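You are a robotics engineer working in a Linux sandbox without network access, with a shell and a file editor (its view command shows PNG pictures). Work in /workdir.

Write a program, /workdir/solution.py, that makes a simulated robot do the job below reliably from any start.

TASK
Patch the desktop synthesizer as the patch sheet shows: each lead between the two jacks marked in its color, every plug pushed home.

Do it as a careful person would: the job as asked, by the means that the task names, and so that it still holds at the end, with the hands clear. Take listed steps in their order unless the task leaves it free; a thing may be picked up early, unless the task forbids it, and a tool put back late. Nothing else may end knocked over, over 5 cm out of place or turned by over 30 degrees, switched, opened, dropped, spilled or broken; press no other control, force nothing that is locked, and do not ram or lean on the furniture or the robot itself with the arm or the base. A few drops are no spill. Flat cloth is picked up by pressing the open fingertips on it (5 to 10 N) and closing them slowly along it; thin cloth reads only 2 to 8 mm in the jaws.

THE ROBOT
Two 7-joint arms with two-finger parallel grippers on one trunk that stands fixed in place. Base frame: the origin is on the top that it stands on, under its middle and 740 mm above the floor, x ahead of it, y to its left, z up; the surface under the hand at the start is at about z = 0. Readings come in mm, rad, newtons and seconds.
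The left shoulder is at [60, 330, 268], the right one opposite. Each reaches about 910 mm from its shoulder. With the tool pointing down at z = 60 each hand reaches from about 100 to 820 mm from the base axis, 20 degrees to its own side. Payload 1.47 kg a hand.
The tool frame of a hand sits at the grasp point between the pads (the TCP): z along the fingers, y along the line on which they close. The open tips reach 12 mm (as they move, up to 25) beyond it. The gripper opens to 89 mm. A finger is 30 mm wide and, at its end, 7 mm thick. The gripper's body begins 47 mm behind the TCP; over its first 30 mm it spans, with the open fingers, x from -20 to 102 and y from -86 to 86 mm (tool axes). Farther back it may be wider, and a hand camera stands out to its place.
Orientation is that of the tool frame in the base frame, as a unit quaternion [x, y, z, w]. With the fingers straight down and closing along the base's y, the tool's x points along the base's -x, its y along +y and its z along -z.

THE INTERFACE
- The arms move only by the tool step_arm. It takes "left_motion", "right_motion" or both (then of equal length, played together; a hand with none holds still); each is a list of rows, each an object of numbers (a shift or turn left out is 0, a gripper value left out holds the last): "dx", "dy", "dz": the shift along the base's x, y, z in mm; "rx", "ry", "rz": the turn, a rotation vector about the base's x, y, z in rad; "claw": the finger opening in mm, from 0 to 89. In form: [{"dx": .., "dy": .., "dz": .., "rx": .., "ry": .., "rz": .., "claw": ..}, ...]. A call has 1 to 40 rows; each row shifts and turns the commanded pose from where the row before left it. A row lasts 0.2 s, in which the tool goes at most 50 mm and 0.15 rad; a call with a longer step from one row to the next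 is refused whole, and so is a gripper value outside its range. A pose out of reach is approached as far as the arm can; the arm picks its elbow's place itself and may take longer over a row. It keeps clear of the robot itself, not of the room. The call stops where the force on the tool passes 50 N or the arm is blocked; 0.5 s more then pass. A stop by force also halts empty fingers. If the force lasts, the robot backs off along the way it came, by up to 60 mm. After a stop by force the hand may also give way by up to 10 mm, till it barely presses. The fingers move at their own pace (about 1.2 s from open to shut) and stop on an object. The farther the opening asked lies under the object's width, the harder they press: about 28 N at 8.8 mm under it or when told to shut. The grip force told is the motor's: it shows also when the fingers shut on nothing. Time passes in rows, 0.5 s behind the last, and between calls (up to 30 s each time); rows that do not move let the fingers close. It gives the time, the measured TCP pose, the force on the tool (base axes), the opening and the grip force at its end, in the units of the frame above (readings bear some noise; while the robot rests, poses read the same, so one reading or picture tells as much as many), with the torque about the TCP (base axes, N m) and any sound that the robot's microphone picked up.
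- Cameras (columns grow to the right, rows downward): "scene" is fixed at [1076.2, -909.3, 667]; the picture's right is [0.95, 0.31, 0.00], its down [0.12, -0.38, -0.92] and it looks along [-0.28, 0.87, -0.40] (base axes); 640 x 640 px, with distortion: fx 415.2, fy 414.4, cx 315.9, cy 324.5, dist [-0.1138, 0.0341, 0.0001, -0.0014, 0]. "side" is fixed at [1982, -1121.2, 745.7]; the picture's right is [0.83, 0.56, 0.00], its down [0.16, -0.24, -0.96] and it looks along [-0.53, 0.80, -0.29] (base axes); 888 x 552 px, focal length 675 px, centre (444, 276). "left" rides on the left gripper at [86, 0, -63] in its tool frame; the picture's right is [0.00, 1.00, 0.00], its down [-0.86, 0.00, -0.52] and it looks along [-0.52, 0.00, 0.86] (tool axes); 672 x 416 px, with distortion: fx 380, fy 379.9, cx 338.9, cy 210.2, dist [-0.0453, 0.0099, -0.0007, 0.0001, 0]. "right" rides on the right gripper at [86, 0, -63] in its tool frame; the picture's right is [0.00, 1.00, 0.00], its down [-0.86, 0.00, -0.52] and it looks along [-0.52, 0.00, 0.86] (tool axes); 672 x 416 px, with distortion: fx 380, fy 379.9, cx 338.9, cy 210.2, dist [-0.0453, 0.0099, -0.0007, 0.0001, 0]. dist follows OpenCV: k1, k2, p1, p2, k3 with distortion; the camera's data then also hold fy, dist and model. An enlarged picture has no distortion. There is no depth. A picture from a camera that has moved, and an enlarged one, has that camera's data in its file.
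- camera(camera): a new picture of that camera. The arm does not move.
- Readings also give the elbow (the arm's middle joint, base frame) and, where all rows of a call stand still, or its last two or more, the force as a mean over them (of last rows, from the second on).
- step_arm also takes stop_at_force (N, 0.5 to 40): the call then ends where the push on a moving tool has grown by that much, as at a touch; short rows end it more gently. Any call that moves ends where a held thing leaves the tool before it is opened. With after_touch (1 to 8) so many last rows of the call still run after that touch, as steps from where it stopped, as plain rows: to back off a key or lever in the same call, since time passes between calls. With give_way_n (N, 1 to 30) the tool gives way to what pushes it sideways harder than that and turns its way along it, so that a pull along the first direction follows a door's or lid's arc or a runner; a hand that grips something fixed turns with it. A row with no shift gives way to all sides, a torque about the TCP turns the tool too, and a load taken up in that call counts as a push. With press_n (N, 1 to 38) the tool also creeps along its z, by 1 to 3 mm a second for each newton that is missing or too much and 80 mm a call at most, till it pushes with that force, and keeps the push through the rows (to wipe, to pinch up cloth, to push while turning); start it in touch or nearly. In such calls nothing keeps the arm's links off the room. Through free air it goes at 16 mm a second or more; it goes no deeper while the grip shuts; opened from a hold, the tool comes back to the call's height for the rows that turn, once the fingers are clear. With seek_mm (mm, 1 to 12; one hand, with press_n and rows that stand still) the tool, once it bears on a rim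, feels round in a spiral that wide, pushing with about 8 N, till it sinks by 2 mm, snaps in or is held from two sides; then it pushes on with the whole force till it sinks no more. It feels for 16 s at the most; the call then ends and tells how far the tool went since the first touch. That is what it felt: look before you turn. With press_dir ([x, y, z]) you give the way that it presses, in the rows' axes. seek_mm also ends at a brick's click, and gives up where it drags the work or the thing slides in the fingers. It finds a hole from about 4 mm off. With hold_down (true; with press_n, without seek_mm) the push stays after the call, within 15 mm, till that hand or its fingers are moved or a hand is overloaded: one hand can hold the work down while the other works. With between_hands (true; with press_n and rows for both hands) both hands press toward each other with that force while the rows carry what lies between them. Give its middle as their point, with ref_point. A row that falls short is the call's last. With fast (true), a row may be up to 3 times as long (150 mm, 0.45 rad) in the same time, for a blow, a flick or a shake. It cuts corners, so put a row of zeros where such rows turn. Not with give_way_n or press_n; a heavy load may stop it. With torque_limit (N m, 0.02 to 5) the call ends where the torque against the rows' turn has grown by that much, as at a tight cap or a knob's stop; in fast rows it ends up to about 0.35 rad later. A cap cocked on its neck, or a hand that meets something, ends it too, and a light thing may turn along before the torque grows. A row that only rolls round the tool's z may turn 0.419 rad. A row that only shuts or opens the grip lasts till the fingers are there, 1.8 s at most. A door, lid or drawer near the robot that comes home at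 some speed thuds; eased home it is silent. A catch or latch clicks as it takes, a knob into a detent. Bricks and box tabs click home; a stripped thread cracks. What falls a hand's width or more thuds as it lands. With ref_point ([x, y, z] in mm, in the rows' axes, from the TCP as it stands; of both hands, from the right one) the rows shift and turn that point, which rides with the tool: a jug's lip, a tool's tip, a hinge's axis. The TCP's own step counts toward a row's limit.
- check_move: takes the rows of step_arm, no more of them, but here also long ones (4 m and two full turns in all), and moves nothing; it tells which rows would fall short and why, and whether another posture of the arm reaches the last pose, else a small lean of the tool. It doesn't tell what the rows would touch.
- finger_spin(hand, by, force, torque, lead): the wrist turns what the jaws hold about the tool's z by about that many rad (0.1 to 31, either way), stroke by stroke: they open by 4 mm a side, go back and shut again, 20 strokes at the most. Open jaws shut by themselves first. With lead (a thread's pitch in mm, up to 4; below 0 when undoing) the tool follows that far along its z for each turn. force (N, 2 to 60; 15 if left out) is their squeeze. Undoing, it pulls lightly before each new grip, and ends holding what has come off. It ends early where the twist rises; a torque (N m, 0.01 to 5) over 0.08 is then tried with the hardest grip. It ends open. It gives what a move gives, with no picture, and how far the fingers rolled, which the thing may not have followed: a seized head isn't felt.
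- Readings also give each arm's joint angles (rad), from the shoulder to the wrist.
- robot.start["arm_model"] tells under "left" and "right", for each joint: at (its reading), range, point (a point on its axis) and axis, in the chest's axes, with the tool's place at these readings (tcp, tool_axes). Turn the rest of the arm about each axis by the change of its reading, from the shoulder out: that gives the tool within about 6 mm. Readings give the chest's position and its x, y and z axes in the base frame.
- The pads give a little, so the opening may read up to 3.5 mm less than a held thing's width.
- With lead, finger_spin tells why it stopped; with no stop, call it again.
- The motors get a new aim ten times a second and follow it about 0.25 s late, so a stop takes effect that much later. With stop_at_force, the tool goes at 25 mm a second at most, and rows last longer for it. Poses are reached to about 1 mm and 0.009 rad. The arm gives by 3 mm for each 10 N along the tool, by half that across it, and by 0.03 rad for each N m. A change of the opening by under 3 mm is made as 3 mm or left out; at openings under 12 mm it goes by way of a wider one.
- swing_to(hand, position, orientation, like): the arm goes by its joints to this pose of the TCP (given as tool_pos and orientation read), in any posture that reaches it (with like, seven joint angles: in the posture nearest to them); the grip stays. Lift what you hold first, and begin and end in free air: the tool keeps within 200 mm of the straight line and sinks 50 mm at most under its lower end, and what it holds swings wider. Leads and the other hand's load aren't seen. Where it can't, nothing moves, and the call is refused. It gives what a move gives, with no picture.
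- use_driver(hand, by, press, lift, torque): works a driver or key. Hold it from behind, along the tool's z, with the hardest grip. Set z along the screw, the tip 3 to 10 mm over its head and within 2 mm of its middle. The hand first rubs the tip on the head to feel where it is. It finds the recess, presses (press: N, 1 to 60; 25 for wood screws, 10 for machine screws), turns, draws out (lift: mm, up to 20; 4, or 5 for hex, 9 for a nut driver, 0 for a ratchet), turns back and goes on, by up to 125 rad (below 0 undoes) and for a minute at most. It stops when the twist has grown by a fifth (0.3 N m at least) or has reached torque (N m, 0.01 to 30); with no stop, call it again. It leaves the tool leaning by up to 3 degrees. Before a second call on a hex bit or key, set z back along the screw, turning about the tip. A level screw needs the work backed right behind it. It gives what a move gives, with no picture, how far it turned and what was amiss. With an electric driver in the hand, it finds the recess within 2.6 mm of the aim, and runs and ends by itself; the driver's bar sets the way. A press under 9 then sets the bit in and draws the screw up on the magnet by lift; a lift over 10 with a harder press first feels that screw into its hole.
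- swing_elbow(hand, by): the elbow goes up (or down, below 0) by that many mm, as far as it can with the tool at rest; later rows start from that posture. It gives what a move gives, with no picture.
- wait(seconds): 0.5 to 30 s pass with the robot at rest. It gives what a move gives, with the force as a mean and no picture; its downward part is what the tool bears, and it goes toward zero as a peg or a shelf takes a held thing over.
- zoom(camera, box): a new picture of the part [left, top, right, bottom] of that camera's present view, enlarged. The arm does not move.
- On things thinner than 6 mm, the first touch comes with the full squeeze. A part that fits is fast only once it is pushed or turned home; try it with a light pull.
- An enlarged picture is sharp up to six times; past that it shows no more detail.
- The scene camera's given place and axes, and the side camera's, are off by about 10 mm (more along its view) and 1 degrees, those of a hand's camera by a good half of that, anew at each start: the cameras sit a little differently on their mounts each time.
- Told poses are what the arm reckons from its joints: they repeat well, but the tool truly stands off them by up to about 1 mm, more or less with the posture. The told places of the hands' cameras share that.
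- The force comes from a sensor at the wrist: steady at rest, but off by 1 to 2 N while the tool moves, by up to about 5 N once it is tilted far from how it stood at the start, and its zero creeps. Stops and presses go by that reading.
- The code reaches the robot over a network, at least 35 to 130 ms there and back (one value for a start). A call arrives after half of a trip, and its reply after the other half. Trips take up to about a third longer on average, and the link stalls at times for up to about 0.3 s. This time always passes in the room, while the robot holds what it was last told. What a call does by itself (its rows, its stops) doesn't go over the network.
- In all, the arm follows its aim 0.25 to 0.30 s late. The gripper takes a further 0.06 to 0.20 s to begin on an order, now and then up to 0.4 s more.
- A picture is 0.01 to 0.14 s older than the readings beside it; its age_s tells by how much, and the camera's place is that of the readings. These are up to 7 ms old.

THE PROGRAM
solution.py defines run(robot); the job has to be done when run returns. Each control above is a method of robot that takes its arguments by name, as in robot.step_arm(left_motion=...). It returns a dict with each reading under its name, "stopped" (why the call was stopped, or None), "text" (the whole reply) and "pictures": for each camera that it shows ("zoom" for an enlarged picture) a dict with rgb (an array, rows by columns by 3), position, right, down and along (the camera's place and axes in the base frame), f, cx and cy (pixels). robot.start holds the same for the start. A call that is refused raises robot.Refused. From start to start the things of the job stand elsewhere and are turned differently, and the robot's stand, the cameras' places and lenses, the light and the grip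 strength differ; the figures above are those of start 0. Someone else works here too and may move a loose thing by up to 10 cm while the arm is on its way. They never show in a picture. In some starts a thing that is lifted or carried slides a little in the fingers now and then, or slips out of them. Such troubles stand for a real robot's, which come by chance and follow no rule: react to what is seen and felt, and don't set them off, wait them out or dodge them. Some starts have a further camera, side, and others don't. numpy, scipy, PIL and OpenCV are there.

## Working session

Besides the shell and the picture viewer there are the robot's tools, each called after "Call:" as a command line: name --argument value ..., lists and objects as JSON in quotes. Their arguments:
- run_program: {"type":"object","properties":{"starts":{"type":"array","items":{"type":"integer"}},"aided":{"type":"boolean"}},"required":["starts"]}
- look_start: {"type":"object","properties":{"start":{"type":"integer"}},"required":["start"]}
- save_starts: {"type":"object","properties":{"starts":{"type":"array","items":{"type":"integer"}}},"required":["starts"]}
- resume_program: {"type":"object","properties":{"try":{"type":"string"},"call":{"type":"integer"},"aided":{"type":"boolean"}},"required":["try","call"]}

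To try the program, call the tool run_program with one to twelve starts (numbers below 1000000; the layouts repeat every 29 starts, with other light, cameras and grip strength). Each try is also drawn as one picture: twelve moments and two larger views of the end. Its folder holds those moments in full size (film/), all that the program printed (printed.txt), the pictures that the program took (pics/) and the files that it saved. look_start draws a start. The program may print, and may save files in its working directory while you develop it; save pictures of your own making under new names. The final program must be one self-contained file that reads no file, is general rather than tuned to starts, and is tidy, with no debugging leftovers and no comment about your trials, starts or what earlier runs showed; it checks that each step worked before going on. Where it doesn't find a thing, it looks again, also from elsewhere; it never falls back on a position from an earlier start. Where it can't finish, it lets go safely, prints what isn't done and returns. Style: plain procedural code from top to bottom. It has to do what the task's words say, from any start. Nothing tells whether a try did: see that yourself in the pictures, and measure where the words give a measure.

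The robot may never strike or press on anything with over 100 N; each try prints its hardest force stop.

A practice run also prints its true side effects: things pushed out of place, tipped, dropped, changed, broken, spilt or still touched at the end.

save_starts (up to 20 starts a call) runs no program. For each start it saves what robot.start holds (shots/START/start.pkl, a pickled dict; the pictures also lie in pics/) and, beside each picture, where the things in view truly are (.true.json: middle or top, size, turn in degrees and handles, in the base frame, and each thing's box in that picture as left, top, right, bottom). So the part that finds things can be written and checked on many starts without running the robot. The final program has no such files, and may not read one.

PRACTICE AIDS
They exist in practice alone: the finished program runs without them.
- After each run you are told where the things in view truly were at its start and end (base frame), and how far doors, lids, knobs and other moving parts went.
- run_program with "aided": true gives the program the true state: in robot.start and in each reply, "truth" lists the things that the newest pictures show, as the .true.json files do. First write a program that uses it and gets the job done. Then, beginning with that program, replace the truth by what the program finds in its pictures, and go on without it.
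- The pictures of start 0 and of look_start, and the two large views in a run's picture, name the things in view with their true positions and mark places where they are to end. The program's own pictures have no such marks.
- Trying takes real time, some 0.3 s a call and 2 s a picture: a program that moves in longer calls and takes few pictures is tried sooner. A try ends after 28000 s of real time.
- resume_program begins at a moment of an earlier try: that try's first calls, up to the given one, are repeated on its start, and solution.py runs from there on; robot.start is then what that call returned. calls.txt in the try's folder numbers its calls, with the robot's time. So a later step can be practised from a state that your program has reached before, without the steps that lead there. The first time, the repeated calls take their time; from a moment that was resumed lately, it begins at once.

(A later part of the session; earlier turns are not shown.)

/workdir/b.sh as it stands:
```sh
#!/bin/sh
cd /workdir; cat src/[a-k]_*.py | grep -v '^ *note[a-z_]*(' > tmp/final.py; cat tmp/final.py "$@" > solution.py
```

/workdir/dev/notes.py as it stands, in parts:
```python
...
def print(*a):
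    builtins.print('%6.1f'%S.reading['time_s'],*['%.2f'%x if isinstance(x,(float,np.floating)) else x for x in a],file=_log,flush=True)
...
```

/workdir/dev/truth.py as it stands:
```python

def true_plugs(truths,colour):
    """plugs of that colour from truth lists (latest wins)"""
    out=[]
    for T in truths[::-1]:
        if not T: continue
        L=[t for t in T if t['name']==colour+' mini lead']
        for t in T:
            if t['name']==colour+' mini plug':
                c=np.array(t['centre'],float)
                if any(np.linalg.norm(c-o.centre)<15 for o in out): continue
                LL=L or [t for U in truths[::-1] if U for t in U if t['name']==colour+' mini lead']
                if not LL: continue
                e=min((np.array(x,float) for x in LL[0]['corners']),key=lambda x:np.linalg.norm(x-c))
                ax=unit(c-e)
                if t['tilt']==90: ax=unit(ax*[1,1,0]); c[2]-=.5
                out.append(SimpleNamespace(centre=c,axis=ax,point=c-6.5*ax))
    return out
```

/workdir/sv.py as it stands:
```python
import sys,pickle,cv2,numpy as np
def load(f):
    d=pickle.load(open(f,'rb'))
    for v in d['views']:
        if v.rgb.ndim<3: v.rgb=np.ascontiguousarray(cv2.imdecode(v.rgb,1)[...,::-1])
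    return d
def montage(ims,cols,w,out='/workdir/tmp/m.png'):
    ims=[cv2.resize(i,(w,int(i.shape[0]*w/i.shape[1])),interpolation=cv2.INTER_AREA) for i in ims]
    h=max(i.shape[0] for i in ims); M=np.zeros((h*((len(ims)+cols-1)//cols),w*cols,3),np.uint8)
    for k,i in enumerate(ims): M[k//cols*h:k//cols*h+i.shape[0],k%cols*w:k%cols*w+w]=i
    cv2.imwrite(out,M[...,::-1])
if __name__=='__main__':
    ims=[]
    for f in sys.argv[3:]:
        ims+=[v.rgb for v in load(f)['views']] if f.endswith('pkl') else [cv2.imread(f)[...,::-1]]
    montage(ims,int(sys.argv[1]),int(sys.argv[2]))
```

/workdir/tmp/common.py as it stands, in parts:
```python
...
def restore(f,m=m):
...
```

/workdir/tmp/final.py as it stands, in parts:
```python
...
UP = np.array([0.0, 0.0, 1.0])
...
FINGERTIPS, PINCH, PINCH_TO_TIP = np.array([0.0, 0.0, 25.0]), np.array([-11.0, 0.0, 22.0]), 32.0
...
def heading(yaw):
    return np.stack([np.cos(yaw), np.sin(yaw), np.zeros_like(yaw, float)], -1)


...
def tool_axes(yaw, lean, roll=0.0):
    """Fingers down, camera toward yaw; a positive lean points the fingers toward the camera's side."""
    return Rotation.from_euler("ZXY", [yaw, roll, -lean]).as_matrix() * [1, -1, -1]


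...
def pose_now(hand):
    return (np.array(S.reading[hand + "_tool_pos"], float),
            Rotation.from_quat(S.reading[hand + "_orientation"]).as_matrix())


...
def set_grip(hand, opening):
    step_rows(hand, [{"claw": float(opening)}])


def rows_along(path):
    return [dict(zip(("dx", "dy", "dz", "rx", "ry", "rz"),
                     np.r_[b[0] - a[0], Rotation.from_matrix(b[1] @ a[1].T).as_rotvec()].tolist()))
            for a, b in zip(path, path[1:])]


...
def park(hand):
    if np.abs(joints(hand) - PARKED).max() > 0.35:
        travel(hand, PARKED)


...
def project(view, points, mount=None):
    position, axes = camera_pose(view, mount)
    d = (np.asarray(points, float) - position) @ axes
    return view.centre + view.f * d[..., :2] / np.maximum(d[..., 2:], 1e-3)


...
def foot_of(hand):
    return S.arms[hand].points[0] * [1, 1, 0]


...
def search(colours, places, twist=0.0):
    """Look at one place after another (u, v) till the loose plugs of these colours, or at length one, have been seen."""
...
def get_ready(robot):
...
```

View /workdir/tmp/m.png

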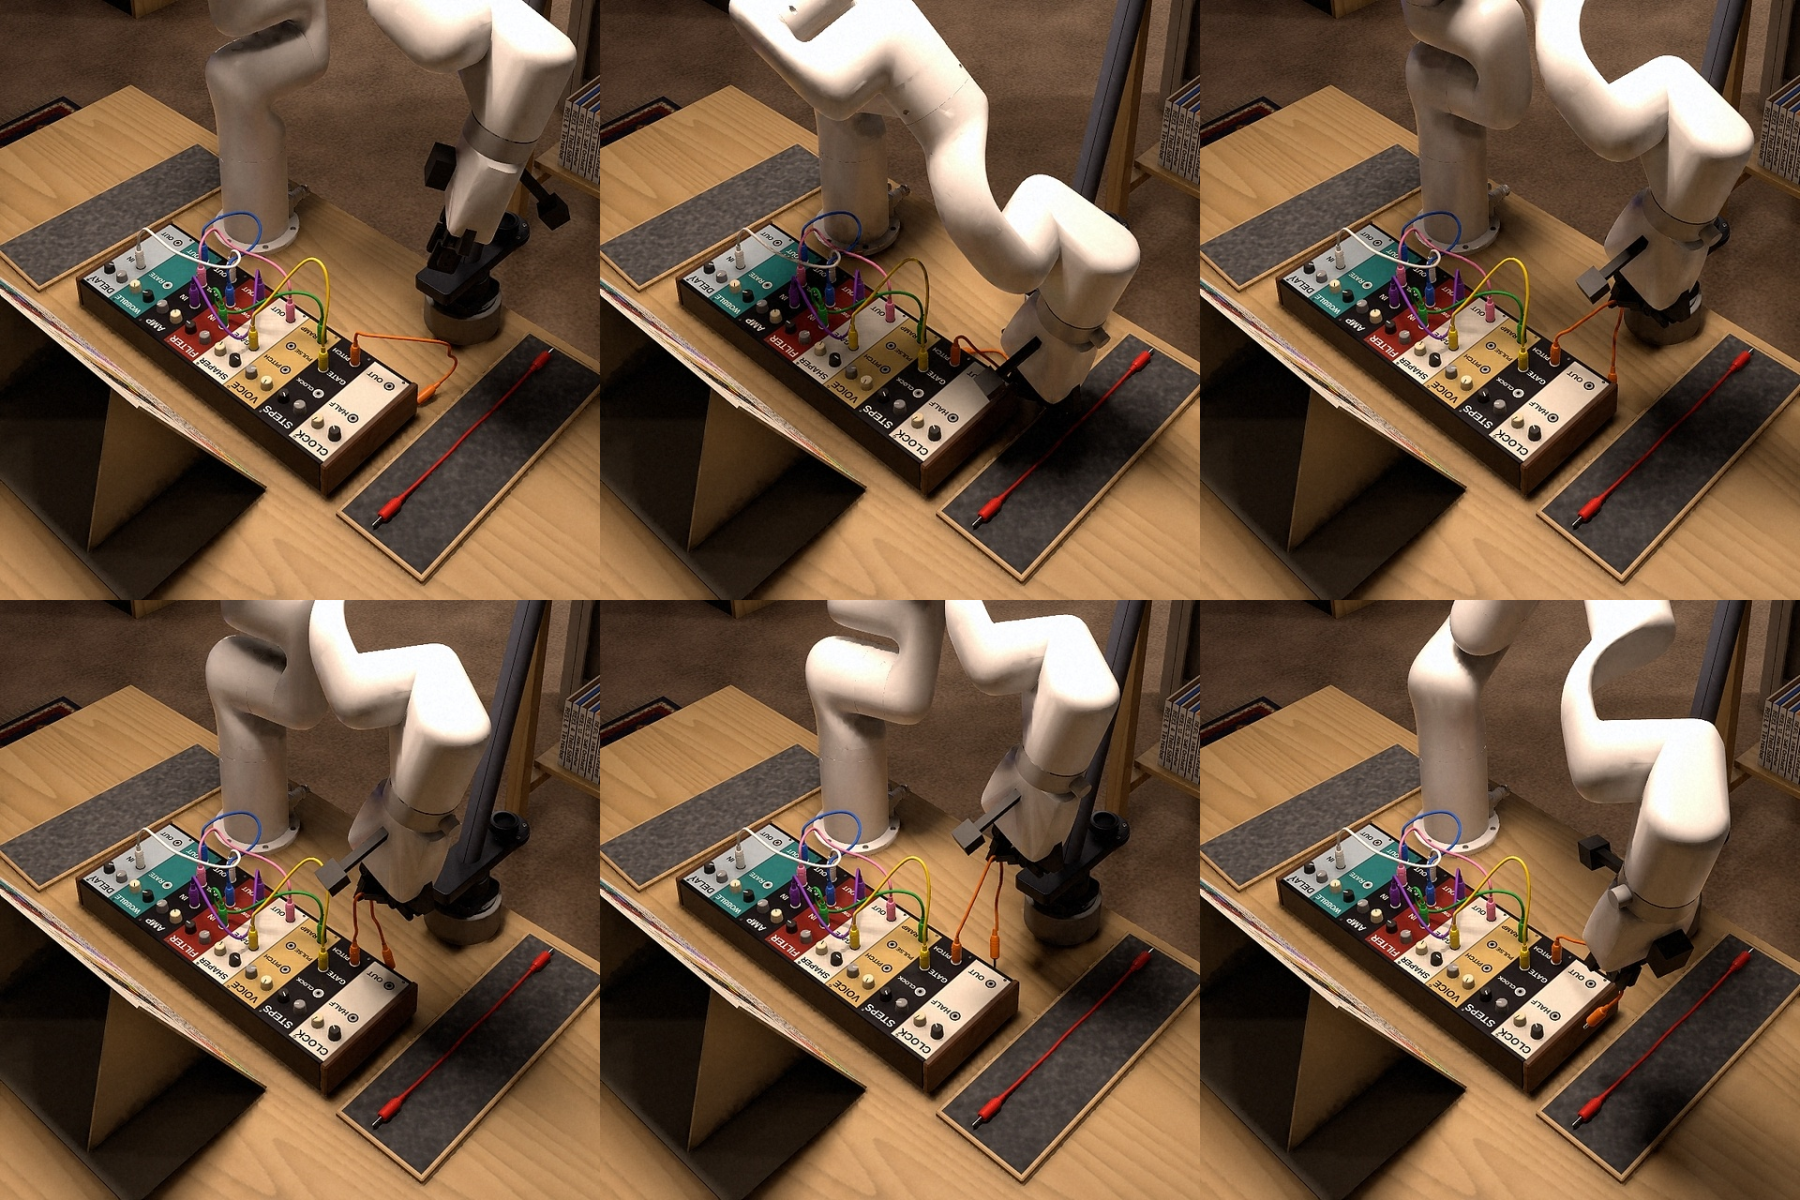

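```bash
cd /workdir && grep -n "set_grip\|claw" src/*.py; cat src/d_cam.py src/g_survey.py; awk '$0 ~ / 28(7[4-9]|8[0-9]|9[0-2])\./' runs/035_start376/calls.txt | cut -c1-200 | head -30; head -3 runs/035_start376/calls.txt
```

```text
src/c_move.py:41:def set_grip(hand, opening):
src/c_move.py:42:    step_rows(hand, [{"claw": float(opening)}])
src/g_survey.py:70:            set_grip(hand, OPENING)
src/j_handle.py:72:        set_grip(hand, 0)
src/j_handle.py:77:        set_grip(hand, OPENING)
src/j_handle.py:233:        set_grip(hand, OPENING)
src/j_handle.py:236:        set_grip(hand, 0)
src/j_handle.py:246:    set_grip(hand, OPENING)

# ---------------------------------------------------------------- cameras

CAMERA_IN_TOOL = np.array([86.0, 0.0, -63.0])
CAMERA_TILT = np.radians(31.1)
MOUNT_SPREAD = np.array([5, 5, 8, 0.009, 0.009, 0.009])  # how far a camera may sit from its told place
POSE_SPREAD = np.array([0.5, 0.5, 0.5, 0.0015, 0.0015, 0.0015])  # and the hand from its own


def make_view(hand, picture):
    """A picture without distortion, with the camera's told place."""
    rgb, f, centre = picture["rgb"], picture["f"], np.array([picture["cx"], picture["cy"]])
    if "dist" in picture:
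        told = np.array([[f, 0, centre[0]], [0, picture["fy"], centre[1]], [0, 0, 1]])
        square = np.array([[f, 0, centre[0]], [0, f, centre[1]], [0, 0, 1]])
        rgb = cv2.undistort(rgb, told, np.array(picture["dist"], float), None, square)
    axes = Rotation.from_matrix(np.c_[picture["right"], picture["down"], picture["along"]]).as_matrix()
    return SimpleNamespace(hand=hand, rgb=rgb, f=f, centre=centre, told=(np.array(picture["position"], float), axes),
                           tool=pose_now(hand))


def camera_pose(view, mount=None):
    """The camera's place, corrected by how it truly sits on its mount."""
    mount = S.mount[view.hand] if mount is None else mount
    position, axes = view.told
    return position + axes @ mount[:3], axes @ turn(mount[3:])


def project(view, points, mount=None):
    position, axes = camera_pose(view, mount)
    d = (np.asarray(points, float) - position) @ axes
    return view.centre + view.f * d[..., :2] / np.maximum(d[..., 2:], 1e-3)


def ray(view, pixel):
    position, axes = camera_pose(view)
    return position, unit(axes @ np.r_[(np.asarray(pixel) - view.centre) / view.f, 1])


def in_picture(view, points, border=0):
    pixels = project(view, points)
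    return ((pixels >= border) & (pixels <= np.array(view.rgb.shape[1::-1]) - 1 - border)).all(-1)


def sample(view, points, image=None):
    """The picture's values at a grid of points in space."""
    pixels = np.clip(project(view, points), -9999, 9999).astype(np.float32)
    return cv2.remap(view.rgb if image is None else image, pixels[..., 0], pixels[..., 1], cv2.INTER_LINEAR,
                     borderMode=cv2.BORDER_REPLICATE)


def grid(origin, across, along, half_across, half_along, pitch):
    """Points on a plane: columns run along 'across', rows along 'along'."""
    a = np.arange(-round(half_across / pitch), round(half_across / pitch) + 1) * pitch
    b = np.arange(-round(half_along / pitch), round(half_along / pitch) + 1) * pitch
    return origin + a[None, :, None] * across + b[:, None, None] * along


def look(hand):
    command("wait", seconds=0.5)
    view = make_view(hand, ask("camera", camera=hand)["pictures"][hand])
    S.lens[hand] = (view.f, view.centre, view.rgb.shape)
    return view


def look_closer(hand, points, border=12):
    """An enlarged picture of the part of the view that holds the points."""
    command("wait", seconds=0.5)
    f, centre, shape = S.lens[hand]
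    position, axes = pose_now(hand)
    c, s = np.cos(CAMERA_TILT), np.sin(CAMERA_TILT)
    view = SimpleNamespace(hand=hand, f=f, centre=centre,
                           told=(position + axes @ CAMERA_IN_TOOL, axes @ [[0, -c, -s], [1, 0, 0], [0, -s, c]]))
    pixels, size = project(view, points), np.array(shape[1::-1])
    low = np.clip(pixels.min(0) - border, 0, size - 60)
    high = np.clip(pixels.max(0) + border, low + 60, size)
    box = [int(x) for x in (*low, *high)]
    return make_view(hand, ask("zoom", camera=hand, box=box)["pictures"]["zoom"])


def viewpoint(target, yaw, slant, distance):
    """Tool pose whose camera stands toward yaw from the target and looks at it, slant away from straight down."""
    axes = tool_axes(yaw, CAMERA_TILT - slant)
    camera = target + distance * (np.sin(slant) * heading(yaw) + np.cos(slant) * UP)
    return camera - axes @ CAMERA_IN_TOOL, axes


# ---------------------------------------------------------------- getting to know the table

def survey():
    """Find the synthesizer and the sheet from high above; gives the pictures that showed them."""
    for hand in HANDS:
        position, axes = pose_now(hand)
        if position[2] < 330:
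            glide(hand, [(np.r_[position[:2], 335], axes)])
    for x, y, height in ((320, 200, 650), (260, 150, 700), (400, 260, 620)):
        for hand in sorted(HANDS, key=lambda h: abs(pose_now(h)[0][1])):
            travel_to_pose(hand, viewpoint(np.array([x, y if hand == "left" else -y, 0]), 0, 0, height))
        views = [look(hand) for hand in HANDS]
        synth, spots = find_synth(views)
        if len(spots) < 8:
            continue
        S.synth = synth
        score, sheet = find_sheet(views)
        if score > 0.4:
            S.sheet, S.free_height = sheet, ARCH_HEIGHT
            return views
    raise Setback("the synthesizer and its sheet were not found")


def look_from(hand, target, yaw, slant, distance):
    """A list with the picture from that viewpoint, empty where the hand cannot get there."""
    return [look(hand)] if travel_to_pose(hand, viewpoint(target, yaw, slant, distance)) else []


def look_round(target, twist=0.0):
    """Pictures of a place from three sides, by the hand that has it at a good distance; the fingers hide what lies beyond."""
    for hand in sorted(HANDS, key=lambda h: abs(np.linalg.norm(target - foot_of(h)) - 400)):
        park(other_hand(hand))
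        yaws = yaw_of(target - foot_of(hand)) + twist + np.array([-0.9, 0, 0.9])
        views = [view for yaw in yaws for view in look_from(hand, target - 30 * heading(yaw), yaw, 0.32, 465)]
        if len(views) > 1:
            return views
    return []


def look_nearer(hand):
    """A list with the picture from much nearer along the line of sight, empty where the hand cannot get there."""
    here = station_now(hand)
    sight = pose_now(hand)[1] @ [-np.sin(CAMERA_TILT), 0, np.cos(CAMERA_TILT)]
    near = here._replace(place=here.place + sight * (PANEL_HEIGHT + 65 - here.place[2]) / sight[2])
    if not can_follow(hand, way_through(hand, [here, near])):
        return []
    go_along(hand, [near], 40)
    view = look(hand)
    go_along(hand, [here], 40)
    return [view]


def panel_views(hand, twist, near=False):
    u = np.clip(to_frame(S.synth, [400, foot_of(hand)[1] / 3, 0])[0], -100, 100)
    target = to_base(S.synth, [u, -24, 0])
    views = []
    for yaw, slant, distance in ((-1.4, 0.5, 380), (-0.5, 0.6, 400), (0.4, 0.25, 360), (1.4, 0.5, 380)):
        seen = look_from(hand, target, yaw_of(target - foot_of(hand)) + yaw + twist, slant, distance)
        views += seen + (look_nearer(hand) if seen and near and slant > 0.4 else [])
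    return views


def calibrate_hands():
    """Let each hand look at the panel from several sides, till its camera is known well; gives the pictures."""
    for twist in (0.0, 0.3, -0.3):
        views = []
        for hand in HANDS:
            park(other_hand(hand))
            set_grip(hand, OPENING)
            views += panel_views(hand, twist, near=True)
        if calibrate(views):
            return views
        survey()
    raise Setback("the jacks could not be measured")


def read_patch():
    """Read the sheet until two pictures agree."""
    readings = []
    for hand in HANDS[::-1]:
        park(other_hand(hand))
        for aside, slant in ((0.15, 0.65), (-0.15, 0.55), (0.45, 0.7), (-0.45, 0.7)):
            for view in look_from(hand, on_sheet(S.sheet, 0.0, 255.0), S.sheet.yaw - np.pi / 2 + aside, slant, 420):
                score, sheet = fit_sheet([view], S.sheet)
                if score < 0.45:
                    score, sheet = find_sheet([view])
                if score < 0.45:
                    continue
                S.sheet, patch = sheet, read_sheet(view, sheet)
                if patch and patch in readings:
                    return patch
                readings.append(patch)
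    raise Setback("the sheet could not be read")
1786 2874.1 s step_arm
1787 2875.2 s wait
1788 2875.2 s zoom
1789 2876.1 s check_move
1790 2876.1 s check_move
1791 2879.5 s step_arm
1792 2880.6 s wait
1793 2882.2 s step_arm
1794 2883.8 s step_arm
1795 2885.8 s step_arm
1796 2886.6 s step_arm
1797 2887.3 s step_arm
1798 2888.1 s step_arm
1799 2888.9 s step_arm
1800 2889.7 s step_arm
1801 2890.5 s step_arm
1802 2890.5 s zoom
1803 2891.3 s step_arm
1 0.8 s step_arm
2 2.3 s swing_to
3 3.7 s swing_to
```

```bash
cd /workdir && ls runs/035_start361/pics | tail -8; ls runs/035_start361/film; ls runs/035_start361/views | tail -3; cat tmp/vx.py; tail -5 runs/035_start361/printed.txt; cat dev/few.py dev/fast.py dev/end.py
```

```text
950_zoom.json
950_zoom.png
985_zoom.json
985_zoom.png
989_zoom.json
989_zoom.png
993_zoom.json
993_zoom.png
00_0s.png
01_49s.png
02_97s.png
03_245s.png
04_385s.png
05_616s.png
06_856s.png
07_1063s.png
08_1310s.png
09_1794s.png
10_2217s.png
11_2679s.png
2631_check.pkl
2659_check.pkl
tables.pkl
from common import *
for R in sys.argv[1:]:
    f=sorted(glob.glob(R+'/views/*check.pkl'))[-1]; d=restore(f); V=d['views']
    P=np.mgrid[60:220:1.5,-340:-200:1.5,50:170:2].reshape(3,-1).T; P=P[:len(P)//1000*1000].reshape(-1,1000,3)
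    sc=[];ins=[]
    for v in V:
        L=m.likeness(v,'blue',v.f/330); sc.append(m.sample(v,P,L).ravel()); ins.append(m.in_picture(v,P,2).ravel())
    sc,ins,P=np.array(sc),np.array(ins),P.reshape(-1,3)
    n=((sc>0.25)&ins).sum(0); r=np.linalg.norm(P[:,:2]-[60,-330],axis=1); o=[]
    for k in(3,4):
        g=np.flatnonzero(n>=k)
        if len(g): i=g[np.argsort(r[g])[min(3,len(g)-1)]]; o.append((k,round(r[i]),P[i].round().tolist()))
    print(R[5:],m.to_frame(S.synth,m.foot_of('right'))[:2].round(),o)
_lead_order=lead_order
class Enough(Exception): pass
_patch_lead=patch_lead
def patch_lead(colour):
    if lead_order().index(colour)>=NLEADS or S.reading['time_s']>TMAX: raise Enough()
    _patch_lead(colour)
_approach=approach
def approach(colour):
    if S.reading['time_s']>TMAX: raise Enough()
    return _approach(colour)
TRUTH_HELD=False
_check_panel=check_panel
def check_panel():
    _check_panel()
    if len(S.seated)<16 or 'truth' not in S.robot.start: return
    hand=min(HANDS,key=lambda h:np.linalg.norm(pose_now(h)[0]-S.synth.origin)); Z={}
    look_from(hand,to_base(S.synth,[0,-24,0]),yaw_of(S.synth.origin-foot_of(hand))+0.4,0.2,420)
    for u in(-170,-90,0,60,140):
        look_closer(hand,to_base(S.synth,[[u+a,v,z] for a in(-50,50) for v in(-70,20) for z in(0,30)]))
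        for t in S.robot.truth or []:
            if t['name'].endswith('mini plug'):
                p=to_frame(S.synth,np.array(t['centre'],float)); j=int(np.linalg.norm((JACKS-p)[:,:2],axis=1).argmin())
                Z[j]='%s%d:%.1f%s'%(t['name'][:2],j,t['centre'][2],'' if np.linalg.norm((JACKS[j]-p)[:2])<4 and t['name'].startswith(S.seated.get(j,'?')) else '!!')
    note('TRUTH',len(Z),*[Z[j] for j in sorted(Z)])
```

View /workdir/runs/035_start361/film.png

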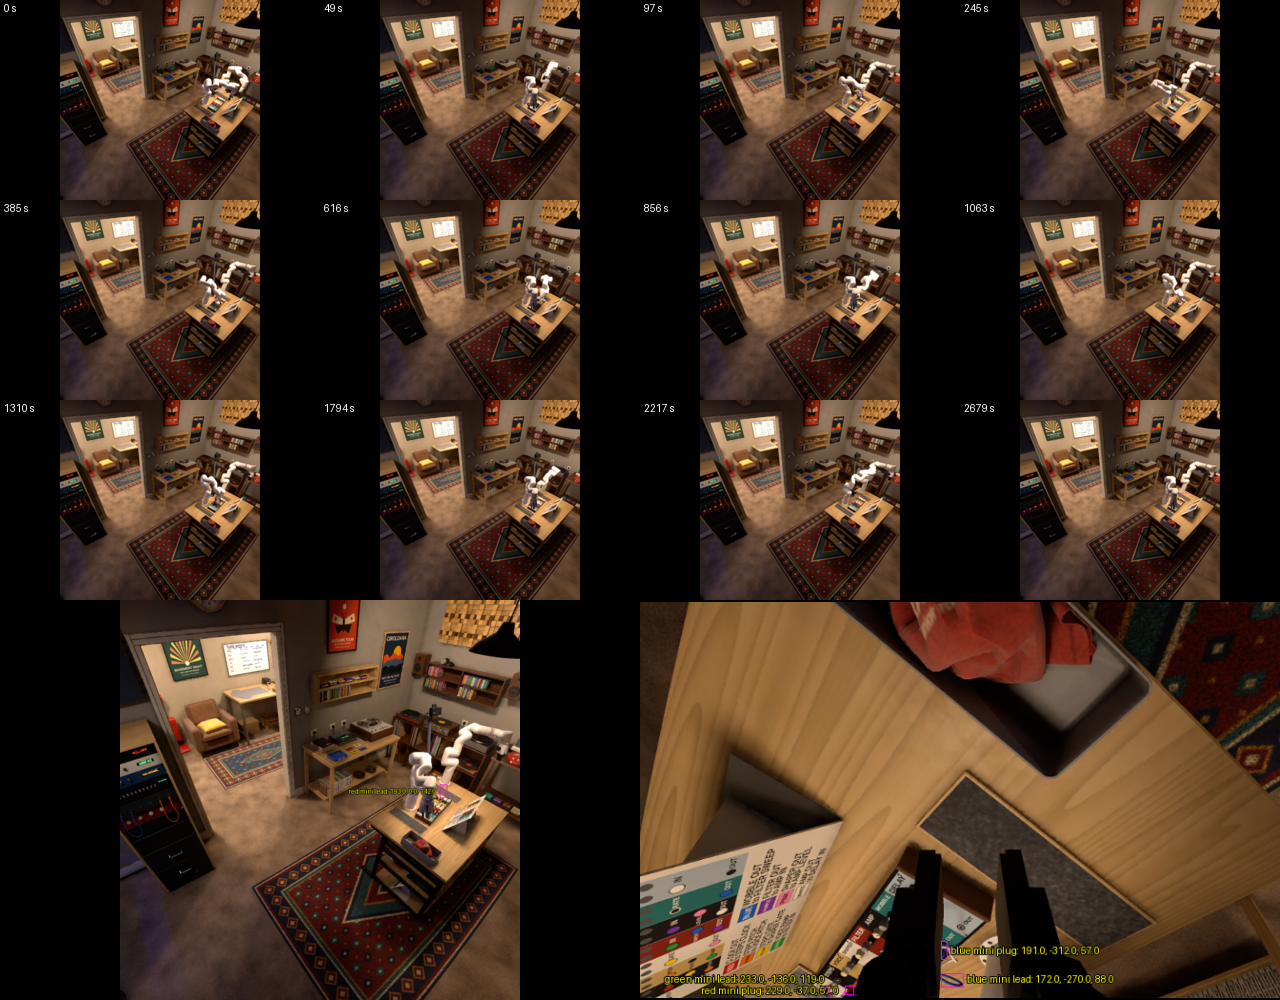

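```bash
cd /workdir && ./b.sh dev/truth.py && cat > tmp/q1.py <<'E'
from common import *
out=[]
for f in sorted(glob.glob('runs/035_start361/views/*check.pkl')):
    d=restore(f)
    for v in d['views']:
        c=m.project(v,np.array([[130,-290,90.]]))[0]
        img=v.rgb.copy()
        for R,z in((63,5),(46,84),(77,84)):
            a=np.linspace(0,6.3,40); p=m.project(v,np.c_[60+R*np.cos(a),-330+R*np.sin(a),z+0*a])
            for q in p: cv2.circle(img,tuple(int(x) for x in q),0,(255,0,0) if R==77 else (0,255,0),-1)
        M=np.float32([[3,0,300-3*c[0]],[0,3,300-3*c[1]]])
        out.append(cv2.warpAffine(img,M,(600,600),flags=cv2.INTER_CUBIC))
while len(out)%4: out.append(out[0]*0)
cv2.imwrite('tmp/m.png',np.vstack([np.hstack(out[i:i+4]) for i in range(0,len(out),4)])[...,::-1][::1])
print(len(out))
E
python3 tmp/q1.py
```

```text
12
```

View /workdir/tmp/m.png

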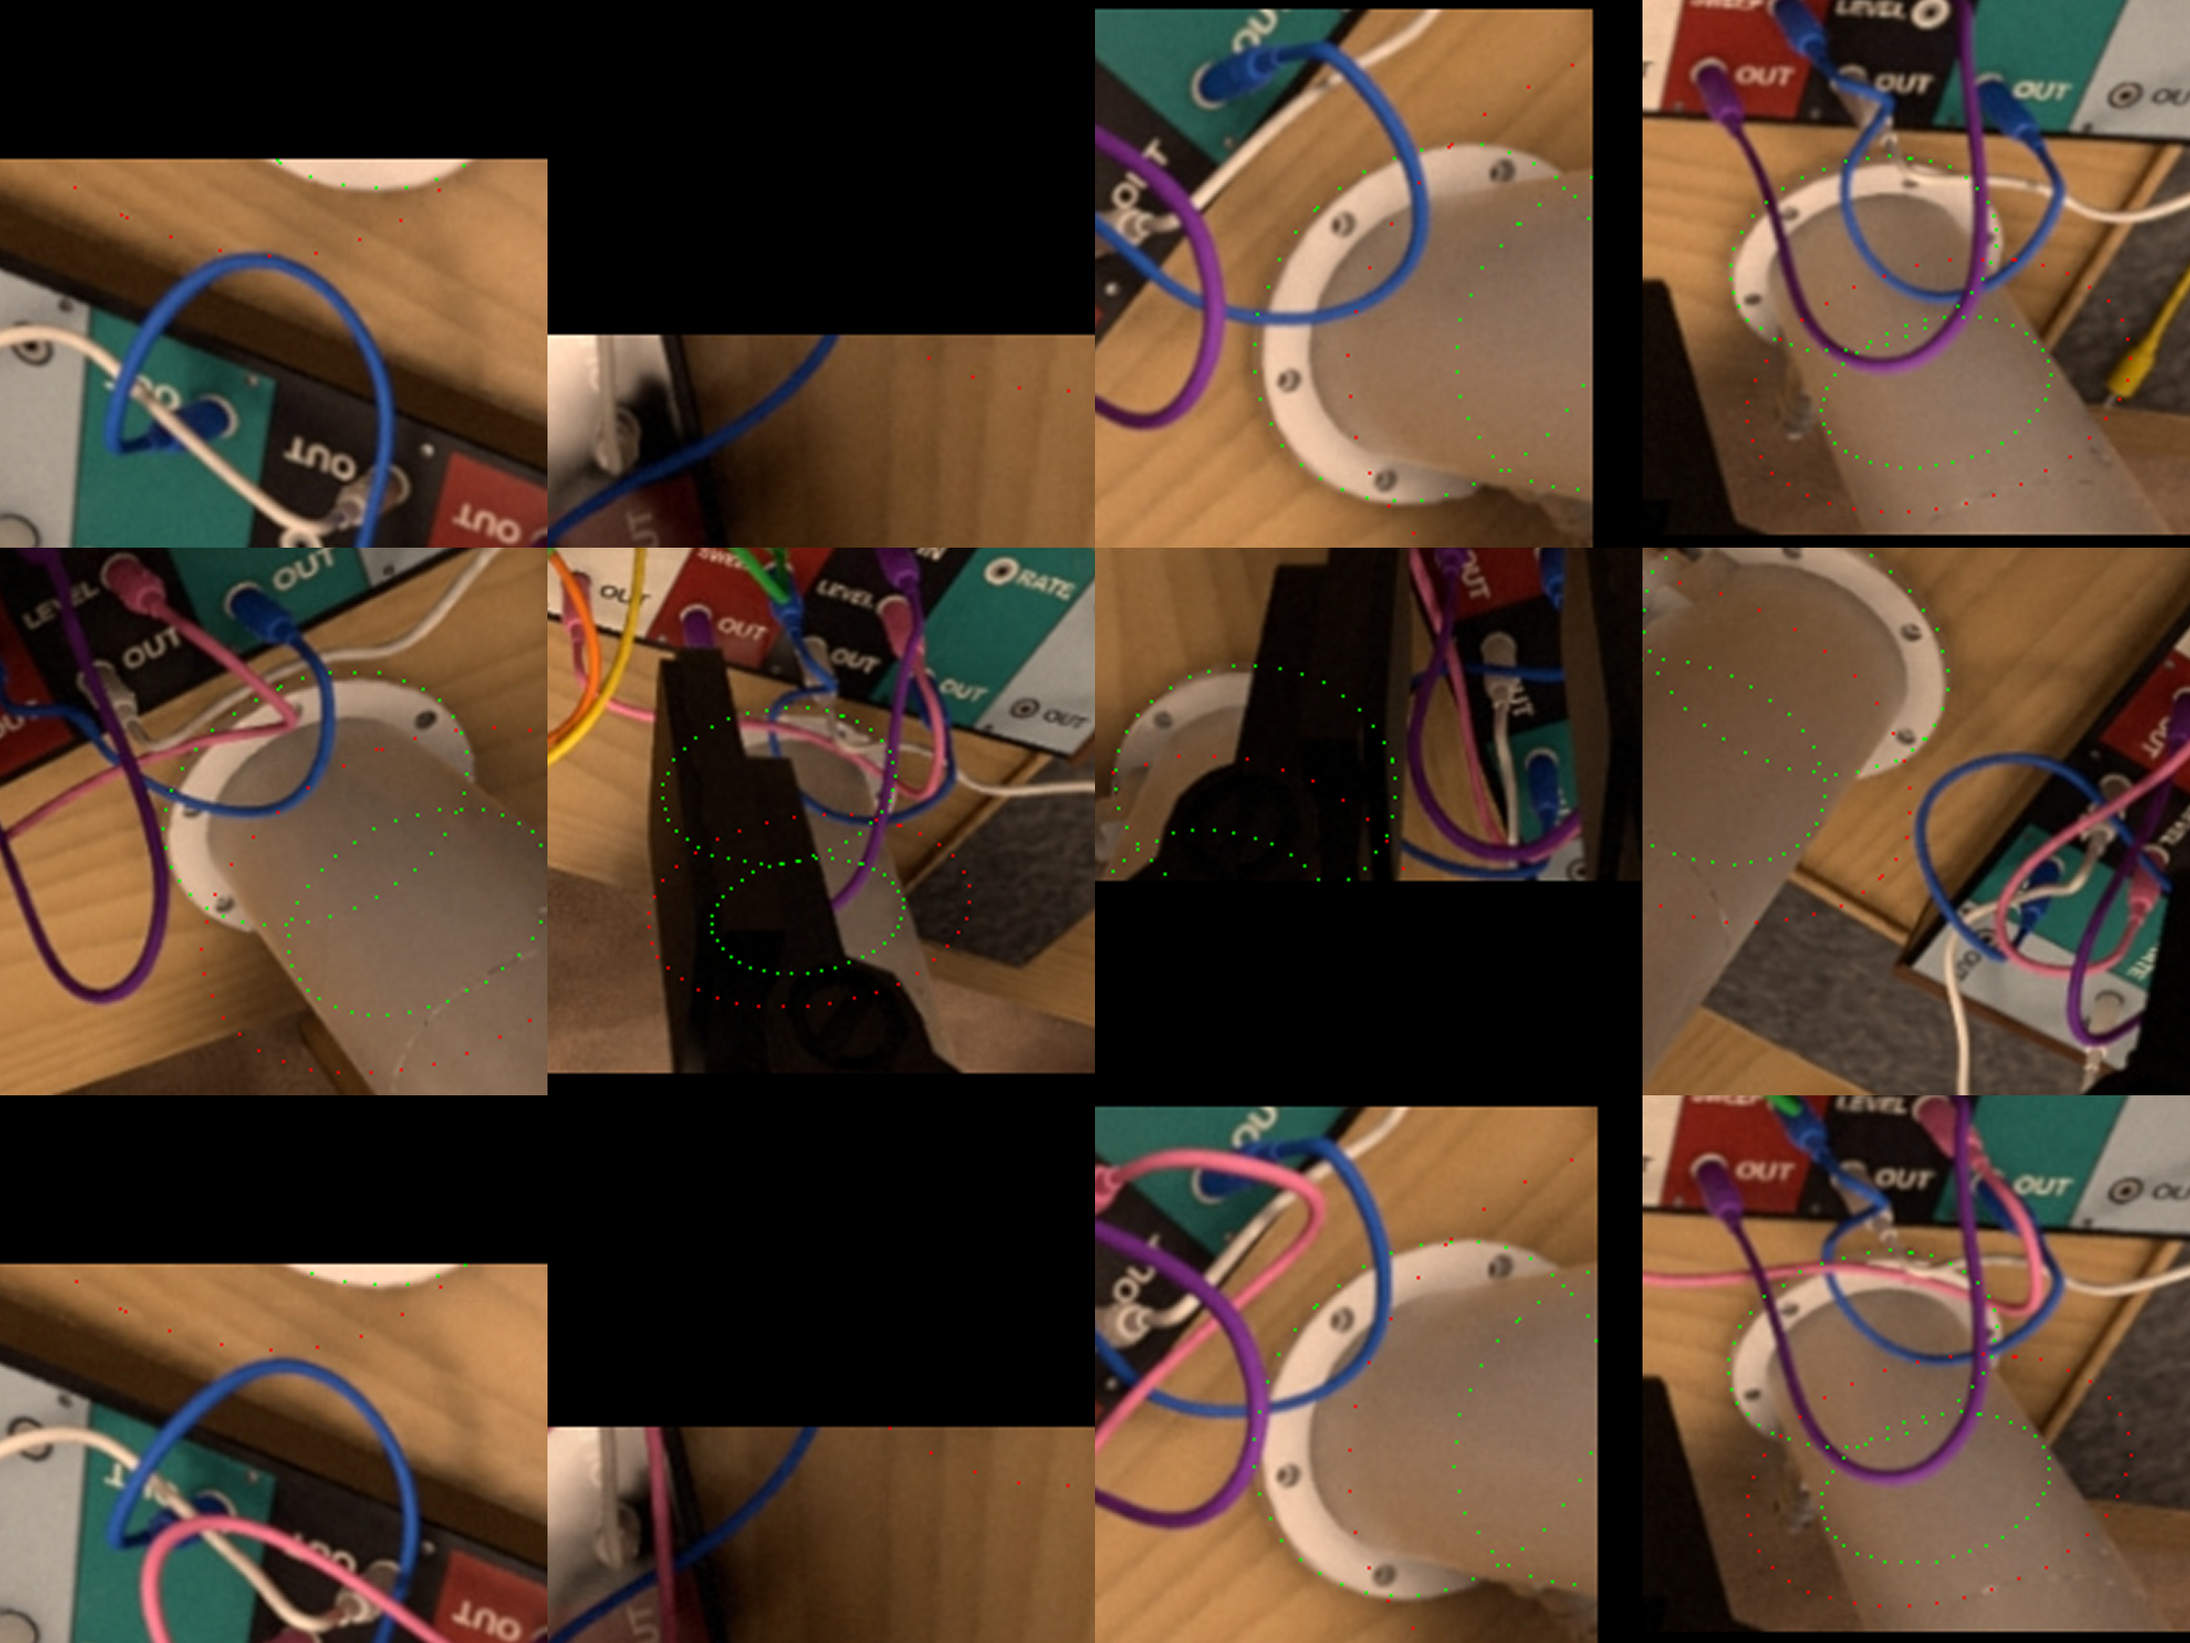

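```bash
cd /workdir && cat > dev/probe.py <<'E'

def run(robot):
    import re
    get_ready(robot)
    set_grip('left',0)
    park('right')
    foot=foot_of('right')
    for ang in (45,90):
      d=heading(np.radians(ang))
      for z in (20,40,60,80,100,120,140,170):
        axes=tool_axes(np.radians(ang+180),np.radians(80))
        def pose(r): return (foot+r*d+z*UP-axes@FINGERTIPS,axes)
        mid=(foot+260*d+300*UP,tool_axes(np.radians(ang+180),np.radians(30)))
        rs=list(range(135,40,-3))
        rows=rows_along([pose_now('left'),mid,pose(200)]+[pose(r) for r in rs])
        t=robot.check_move(left_motion=rows)['text']
        print(ang,z,t[:330].replace('\n',' '))
E
./b.sh dev/probe.py
```

```text
(no output)
```

Call:
run_program --starts '[361]' --aided true

```text
start 361: the program ran to its end; ended at 11 s after 21 calls; force stops 0; side effects: none; picture: runs/036_start361/film.png
truly, at the start (base frame, mm): orange mini lead middle [151.0, 207.0, 11.0]; yellow mini lead middle [165.0, -484.0, 11.0]; yellow mini plug middle [318.0, -484.0, 14.0], turned -92.0 degrees; green mini lead middle [150.0, 175.0, 11.0]; blue mini lead middle [165.0, -548.0, 11.0]; purple mini lead middle [148.0, 111.0, 11.0]; pink mini lead middle [165.0, -516.0, 11.0]; white mini lead middle [165.0, -452.0, 11.0]; white mini plug middle [318.0, -452.0, 14.0], turned -93.0 degrees; patch sheet middle [506.0, -142.0, 133.0], turned -83.0 degrees; desktop synthesizer middle [235.0, -183.0, 31.0], turned -84.0 degrees; left lead board middle [149.0, 159.0, 4.0], turned -92.0 degrees
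truly, at the end (base frame, mm): red mini lead middle [149.0, 143.0, 11.0]; orange mini lead middle [151.0, 207.0, 11.0]; yellow mini lead middle [165.0, -484.0, 11.0]; yellow mini plug middle [11.0, -484.0, 14.0], turned 88.0 degrees; yellow mini plug middle [318.0, -484.0, 14.0], turned -92.0 degrees; green mini lead middle [150.0, 175.0, 11.0]; blue mini lead middle [165.0, -548.0, 11.0]; blue mini plug middle [318.0, -548.0, 14.0], turned -92.0 degrees; pink mini lead middle [165.0, -516.0, 11.0]; pink mini plug middle [318.0, -516.0, 14.0], turned -92.0 degrees; white mini lead middle [165.0, -452.0, 11.0]; white mini plug middle [11.0, -452.0, 14.0], turned 87.0 degrees; white mini plug middle [318.0, -452.0, 14.0], turned -93.0 degrees; red kids t-shirt middle [452.0, -718.0, 44.0], its own corners (two of the hem, then the upper outer ends) [[446.0, -658.0, 10.0], [460.0, -719.0, 6.0], [349.0, -761.0, 5.0], [534.0, -671.0, 5.0]], the middle of its top edge [422.0, -763.0, 9.0], 16% lying open; merch bin middle [440.0, -713.0, 43.0], turned -90.0 degrees; patch sheet middle [506.0, -142.0, 133.0], turned -83.0 degrees
e last pose from here)
45 140 left hand would fall short: row 27, 28, 29, 30, 31, 32, 33, 34 (row 27: the arm would meet the robot's body; short by 6.0 mm and 0.0 rad; no clear posture reaches the last pose from here)
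45 170 left hand would fall short: row 26, 27, 28, 29, 30, 31, 32, 33, 34 (row 26: the arm would meet the other arm; short by 5.0 mm and 0.0 rad; no clear posture reaches the last pose from here)
90 20 left hand would fall short: row 2, 3, 4, 5, 6, 7, 8, 9, 10, 11, 12, 13, 14, 15, 16, 17, 18, 19, 20, 21, 22, 23, 24, 25, 26, 27, 28, 29, 30, 31, 32, 33, 34 (row 2: joint 5 at its end (1 is at the shoulder); short by 78.0 mm and 0.244 rad; no clear posture reaches the last pose from here)
90 40 left hand would fall short: row 2, 3, 4, 5, 6, 7, 8, 9, 10, 11, 12, 13, 14, 15, 16, 17, 18, 19, 20, 21, 22, 23, 24, 25, 26, 27, 28, 29, 30, 31, 32, 33, 34 (row 2: joint 5 at its end (1 is at the shoulder); short by 67.0 mm and 0.227 rad; no clear posture reaches the last pose from here)
90 60 left hand would fall short: row 2, 3, 4, 5, 6, 7, 8, 9, 10, 11, 12, 13, 14, 15, 16, 17, 18, 19, 20, 21, 22, 23, 24, 25, 26, 27, 28, 29, 30, 31, 32, 33, 34 (row 2: joint 5 at its end (1 is at the shoulder); short by 56.0 mm and 0.192 rad; no clear posture reaches the last pose from here)
90 80 left hand would fall short: row 2, 3, 4, 5, 6, 7, 8, 9, 10, 11, 12, 13, 14, 15, 16, 17, 18, 19, 20, 21, 22, 23, 24, 25, 26, 27, 28, 29, 30, 31, 32, 33, 34 (row 2: joint 5 at its end (1 is at the shoulder); short by 46.0 mm and 0.175 rad; no clear posture reaches the last pose from here)
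90 100 left hand would fall short: row 2, 3, 4, 5, 6, 7, 8, 9, 10, 11, 12, 13, 14, 15, 16, 17, 18, 19, 20, 21, 22, 23, 24, 25, 26, 27, 28, 29, 30, 31, 32, 33, 34 (row 2: joint 6 at its end (1 is at the shoulder); short by 22.0 mm and 0.105 rad; no clear posture reaches the last pose from here)
90 120 left hand would fall short: row 22, 23, 24, 25, 26, 27, 28, 29, 30, 31, 32, 33, 34 (row 22: the arm would meet the robot's body; short by 6.0 mm and 0.0 rad; no clear posture reaches the last pose from here)
90 140 left hand would fall short: row 2, 27, 28, 29, 30, 31, 32, 33, 34 (row 2: joint 6 at its end (1 is at the shoulder); short by 9.0 mm and 0.052 rad; no clear posture reaches the last pose from here)
90 170 left hand would fall short: row 27, 28, 29, 30, 31, 32, 33, 34 (row 27: the arm would meet the robot's body; short by 4.0 mm and 0.0 rad; no clear posture reaches the last pose from here)
```

```bash
cd /workdir && sed -E 's/row ([0-9]+), [0-9, ]+\(/\1 (/' runs/036_start361/printed.txt | cut -c1-130
```

```text
45 20 left hand would fall short: 23 (row 23: the arm would meet the robot's body; short by 6.0 mm and 0.0 rad; no clear posture r
45 40 left hand would fall short: 23 (row 23: the arm would meet the robot's body; short by 6.0 mm and 0.0 rad; no clear posture r
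45 60 left hand would fall short: 23 (row 23: the arm would meet the robot's body; short by 6.0 mm and 0.0 rad; no clear posture r
45 80 left hand would fall short: 23 (row 23: the arm would meet the robot's body; short by 4.0 mm and 0.0 rad; no clear posture r
45 100 left hand would fall short: 24 (row 24: the arm would meet the robot's body; short by 4.0 mm and 0.0 rad; no clear posture 
45 120 left hand would fall short: 27 (row 27: the arm would meet the robot's body; short by 6.0 mm and 0.0 rad; no clear posture 
45 140 left hand would fall short: 27 (row 27: the arm would meet the robot's body; short by 6.0 mm and 0.0 rad; no clear posture 
45 170 left hand would fall short: 26 (row 26: the arm would meet the other arm; short by 5.0 mm and 0.0 rad; no clear posture rea
90 20 left hand would fall short: 2 (row 2: joint 5 at its end (1 is at the shoulder); short by 78.0 mm and 0.244 rad; no clear po
90 40 left hand would fall short: 2 (row 2: joint 5 at its end (1 is at the shoulder); short by 67.0 mm and 0.227 rad; no clear po
90 60 left hand would fall short: 2 (row 2: joint 5 at its end (1 is at the shoulder); short by 56.0 mm and 0.192 rad; no clear po
90 80 left hand would fall short: 2 (row 2: joint 5 at its end (1 is at the shoulder); short by 46.0 mm and 0.175 rad; no clear po
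90 100 left hand would fall short: 2 (row 2: joint 6 at its end (1 is at the shoulder); short by 22.0 mm and 0.105 rad; no clear p
90 120 left hand would fall short: 22 (row 22: the arm would meet the robot's body; short by 6.0 mm and 0.0 rad; no clear posture 
90 140 left hand would fall short: 2 (row 2: joint 6 at its end (1 is at the shoulder); short by 9.0 mm and 0.052 rad; no clear po
90 170 left hand would fall short: 27 (row 27: the arm would meet the robot's body; short by 4.0 mm and 0.0 rad; no clear posture 
```

```bash
cd /workdir && cat > dev/probe.py <<'E'

def run(robot):
    import re
    get_ready(robot)
    set_grip('left',0)
    park('right')
    foot=foot_of('right')
    for ang in (-15,0,15,30,45,60,75):
      d=heading(np.radians(ang)); out=[]
      for z in (50,70,85,100,115,130):
        axes=tool_axes(np.radians(max(ang,30)+180),np.radians(75))
        def pose(r): return (foot+r*d+z*UP-axes@FINGERTIPS,axes)
        mid=(foot+260*heading(0.8)+300*UP,tool_axes(np.radians(max(ang,30)+180),np.radians(30)))
        rs=list(range(135,40,-3))
        rows=rows_along([pose_now('left'),mid,pose(200)]+[pose(r) for r in rs])
        t=robot.check_move(left_motion=rows)['text']
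        g=re.search(r'\(row (\d+): (.{12}).*short by ([\d.]+)',t)
        out.append('%d:%s'%(z,135-3*(int(g[1])-3)+float(g[3]) if g and g[2].startswith('the arm') else '-'))
      print(ang,*out)
E
./b.sh dev/probe.py
```

```text
(no output)
```

Call:
run_program --starts '[361]' --aided true

```text
start 361: the program ran to its end; ended at 15 s after 47 calls; force stops 0; side effects: none; picture: runs/037_start361/film.png
truly, at the start (base frame, mm): orange mini lead middle [151.0, 207.0, 11.0]; yellow mini lead middle [165.0, -484.0, 11.0]; yellow mini plug middle [318.0, -484.0, 14.0], turned -92.0 degrees; green mini lead middle [150.0, 175.0, 11.0]; blue mini lead middle [165.0, -548.0, 11.0]; purple mini lead middle [148.0, 111.0, 11.0]; pink mini lead middle [165.0, -516.0, 11.0]; white mini lead middle [165.0, -452.0, 11.0]; white mini plug middle [318.0, -452.0, 14.0], turned -93.0 degrees; patch sheet middle [506.0, -142.0, 133.0], turned -83.0 degrees; desktop synthesizer middle [235.0, -183.0, 31.0], turned -84.0 degrees; left lead board middle [149.0, 159.0, 4.0], turned -92.0 degrees
truly, at the end (base frame, mm): red mini lead middle [149.0, 143.0, 11.0]; orange mini lead middle [151.0, 207.0, 11.0]; yellow mini lead middle [165.0, -484.0, 11.0]; yellow mini plug middle [11.0, -484.0, 14.0], turned 88.0 degrees; yellow mini plug middle [318.0, -484.0, 14.0], turned -92.0 degrees; green mini lead middle [150.0, 175.0, 11.0]; blue mini lead middle [165.0, -548.0, 11.0]; blue mini plug middle [318.0, -548.0, 14.0], turned -92.0 degrees; pink mini lead middle [165.0, -516.0, 11.0]; pink mini plug middle [318.0, -516.0, 14.0], turned -92.0 degrees; white mini lead middle [165.0, -452.0, 11.0]; white mini plug middle [11.0, -452.0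, 14.0], turned 87.0 degrees; white mini plug middle [318.0, -452.0, 14.0], turned -93.0 degrees; red kids t-shirt middle [452.0, -718.0, 44.0], its own corners (two of the hem, then the upper outer ends) [[446.0, -658.0, 10.0], [460.0, -719.0, 6.0], [349.0, -761.0, 5.0], [534.0, -671.0, 5.0]], the middle of its top edge [422.0, -763.0, 9.0], 16% lying open; merch bin middle [440.0, -713.0, 43.0], turned -90.0 degrees; patch sheet middle [506.0, -142.0, 133.0], turned -83.0 degrees
-15 50:147.0 70:143.0 85:88.0 100:85.0 115:80.0 130:80.0
0 50:90.0 70:90.0 85:87.0 100:83.0 115:78.0 130:78.0
15 50:88.0 70:88.0 85:85.0 100:81.0 115:76.0 130:76.0
30 50:86.0 70:86.0 85:83.0 100:78.0 115:73.0 130:73.0
45 50:82.0 70:82.0 85:79.0 100:75.0 115:70.0 130:70.0
60 50:79.0 70:79.0 85:76.0 100:72.0 115:68.0 130:68.0
75 50:75.0 70:75.0 85:72.0 100:68.0 115:66.0 130:66.0
```

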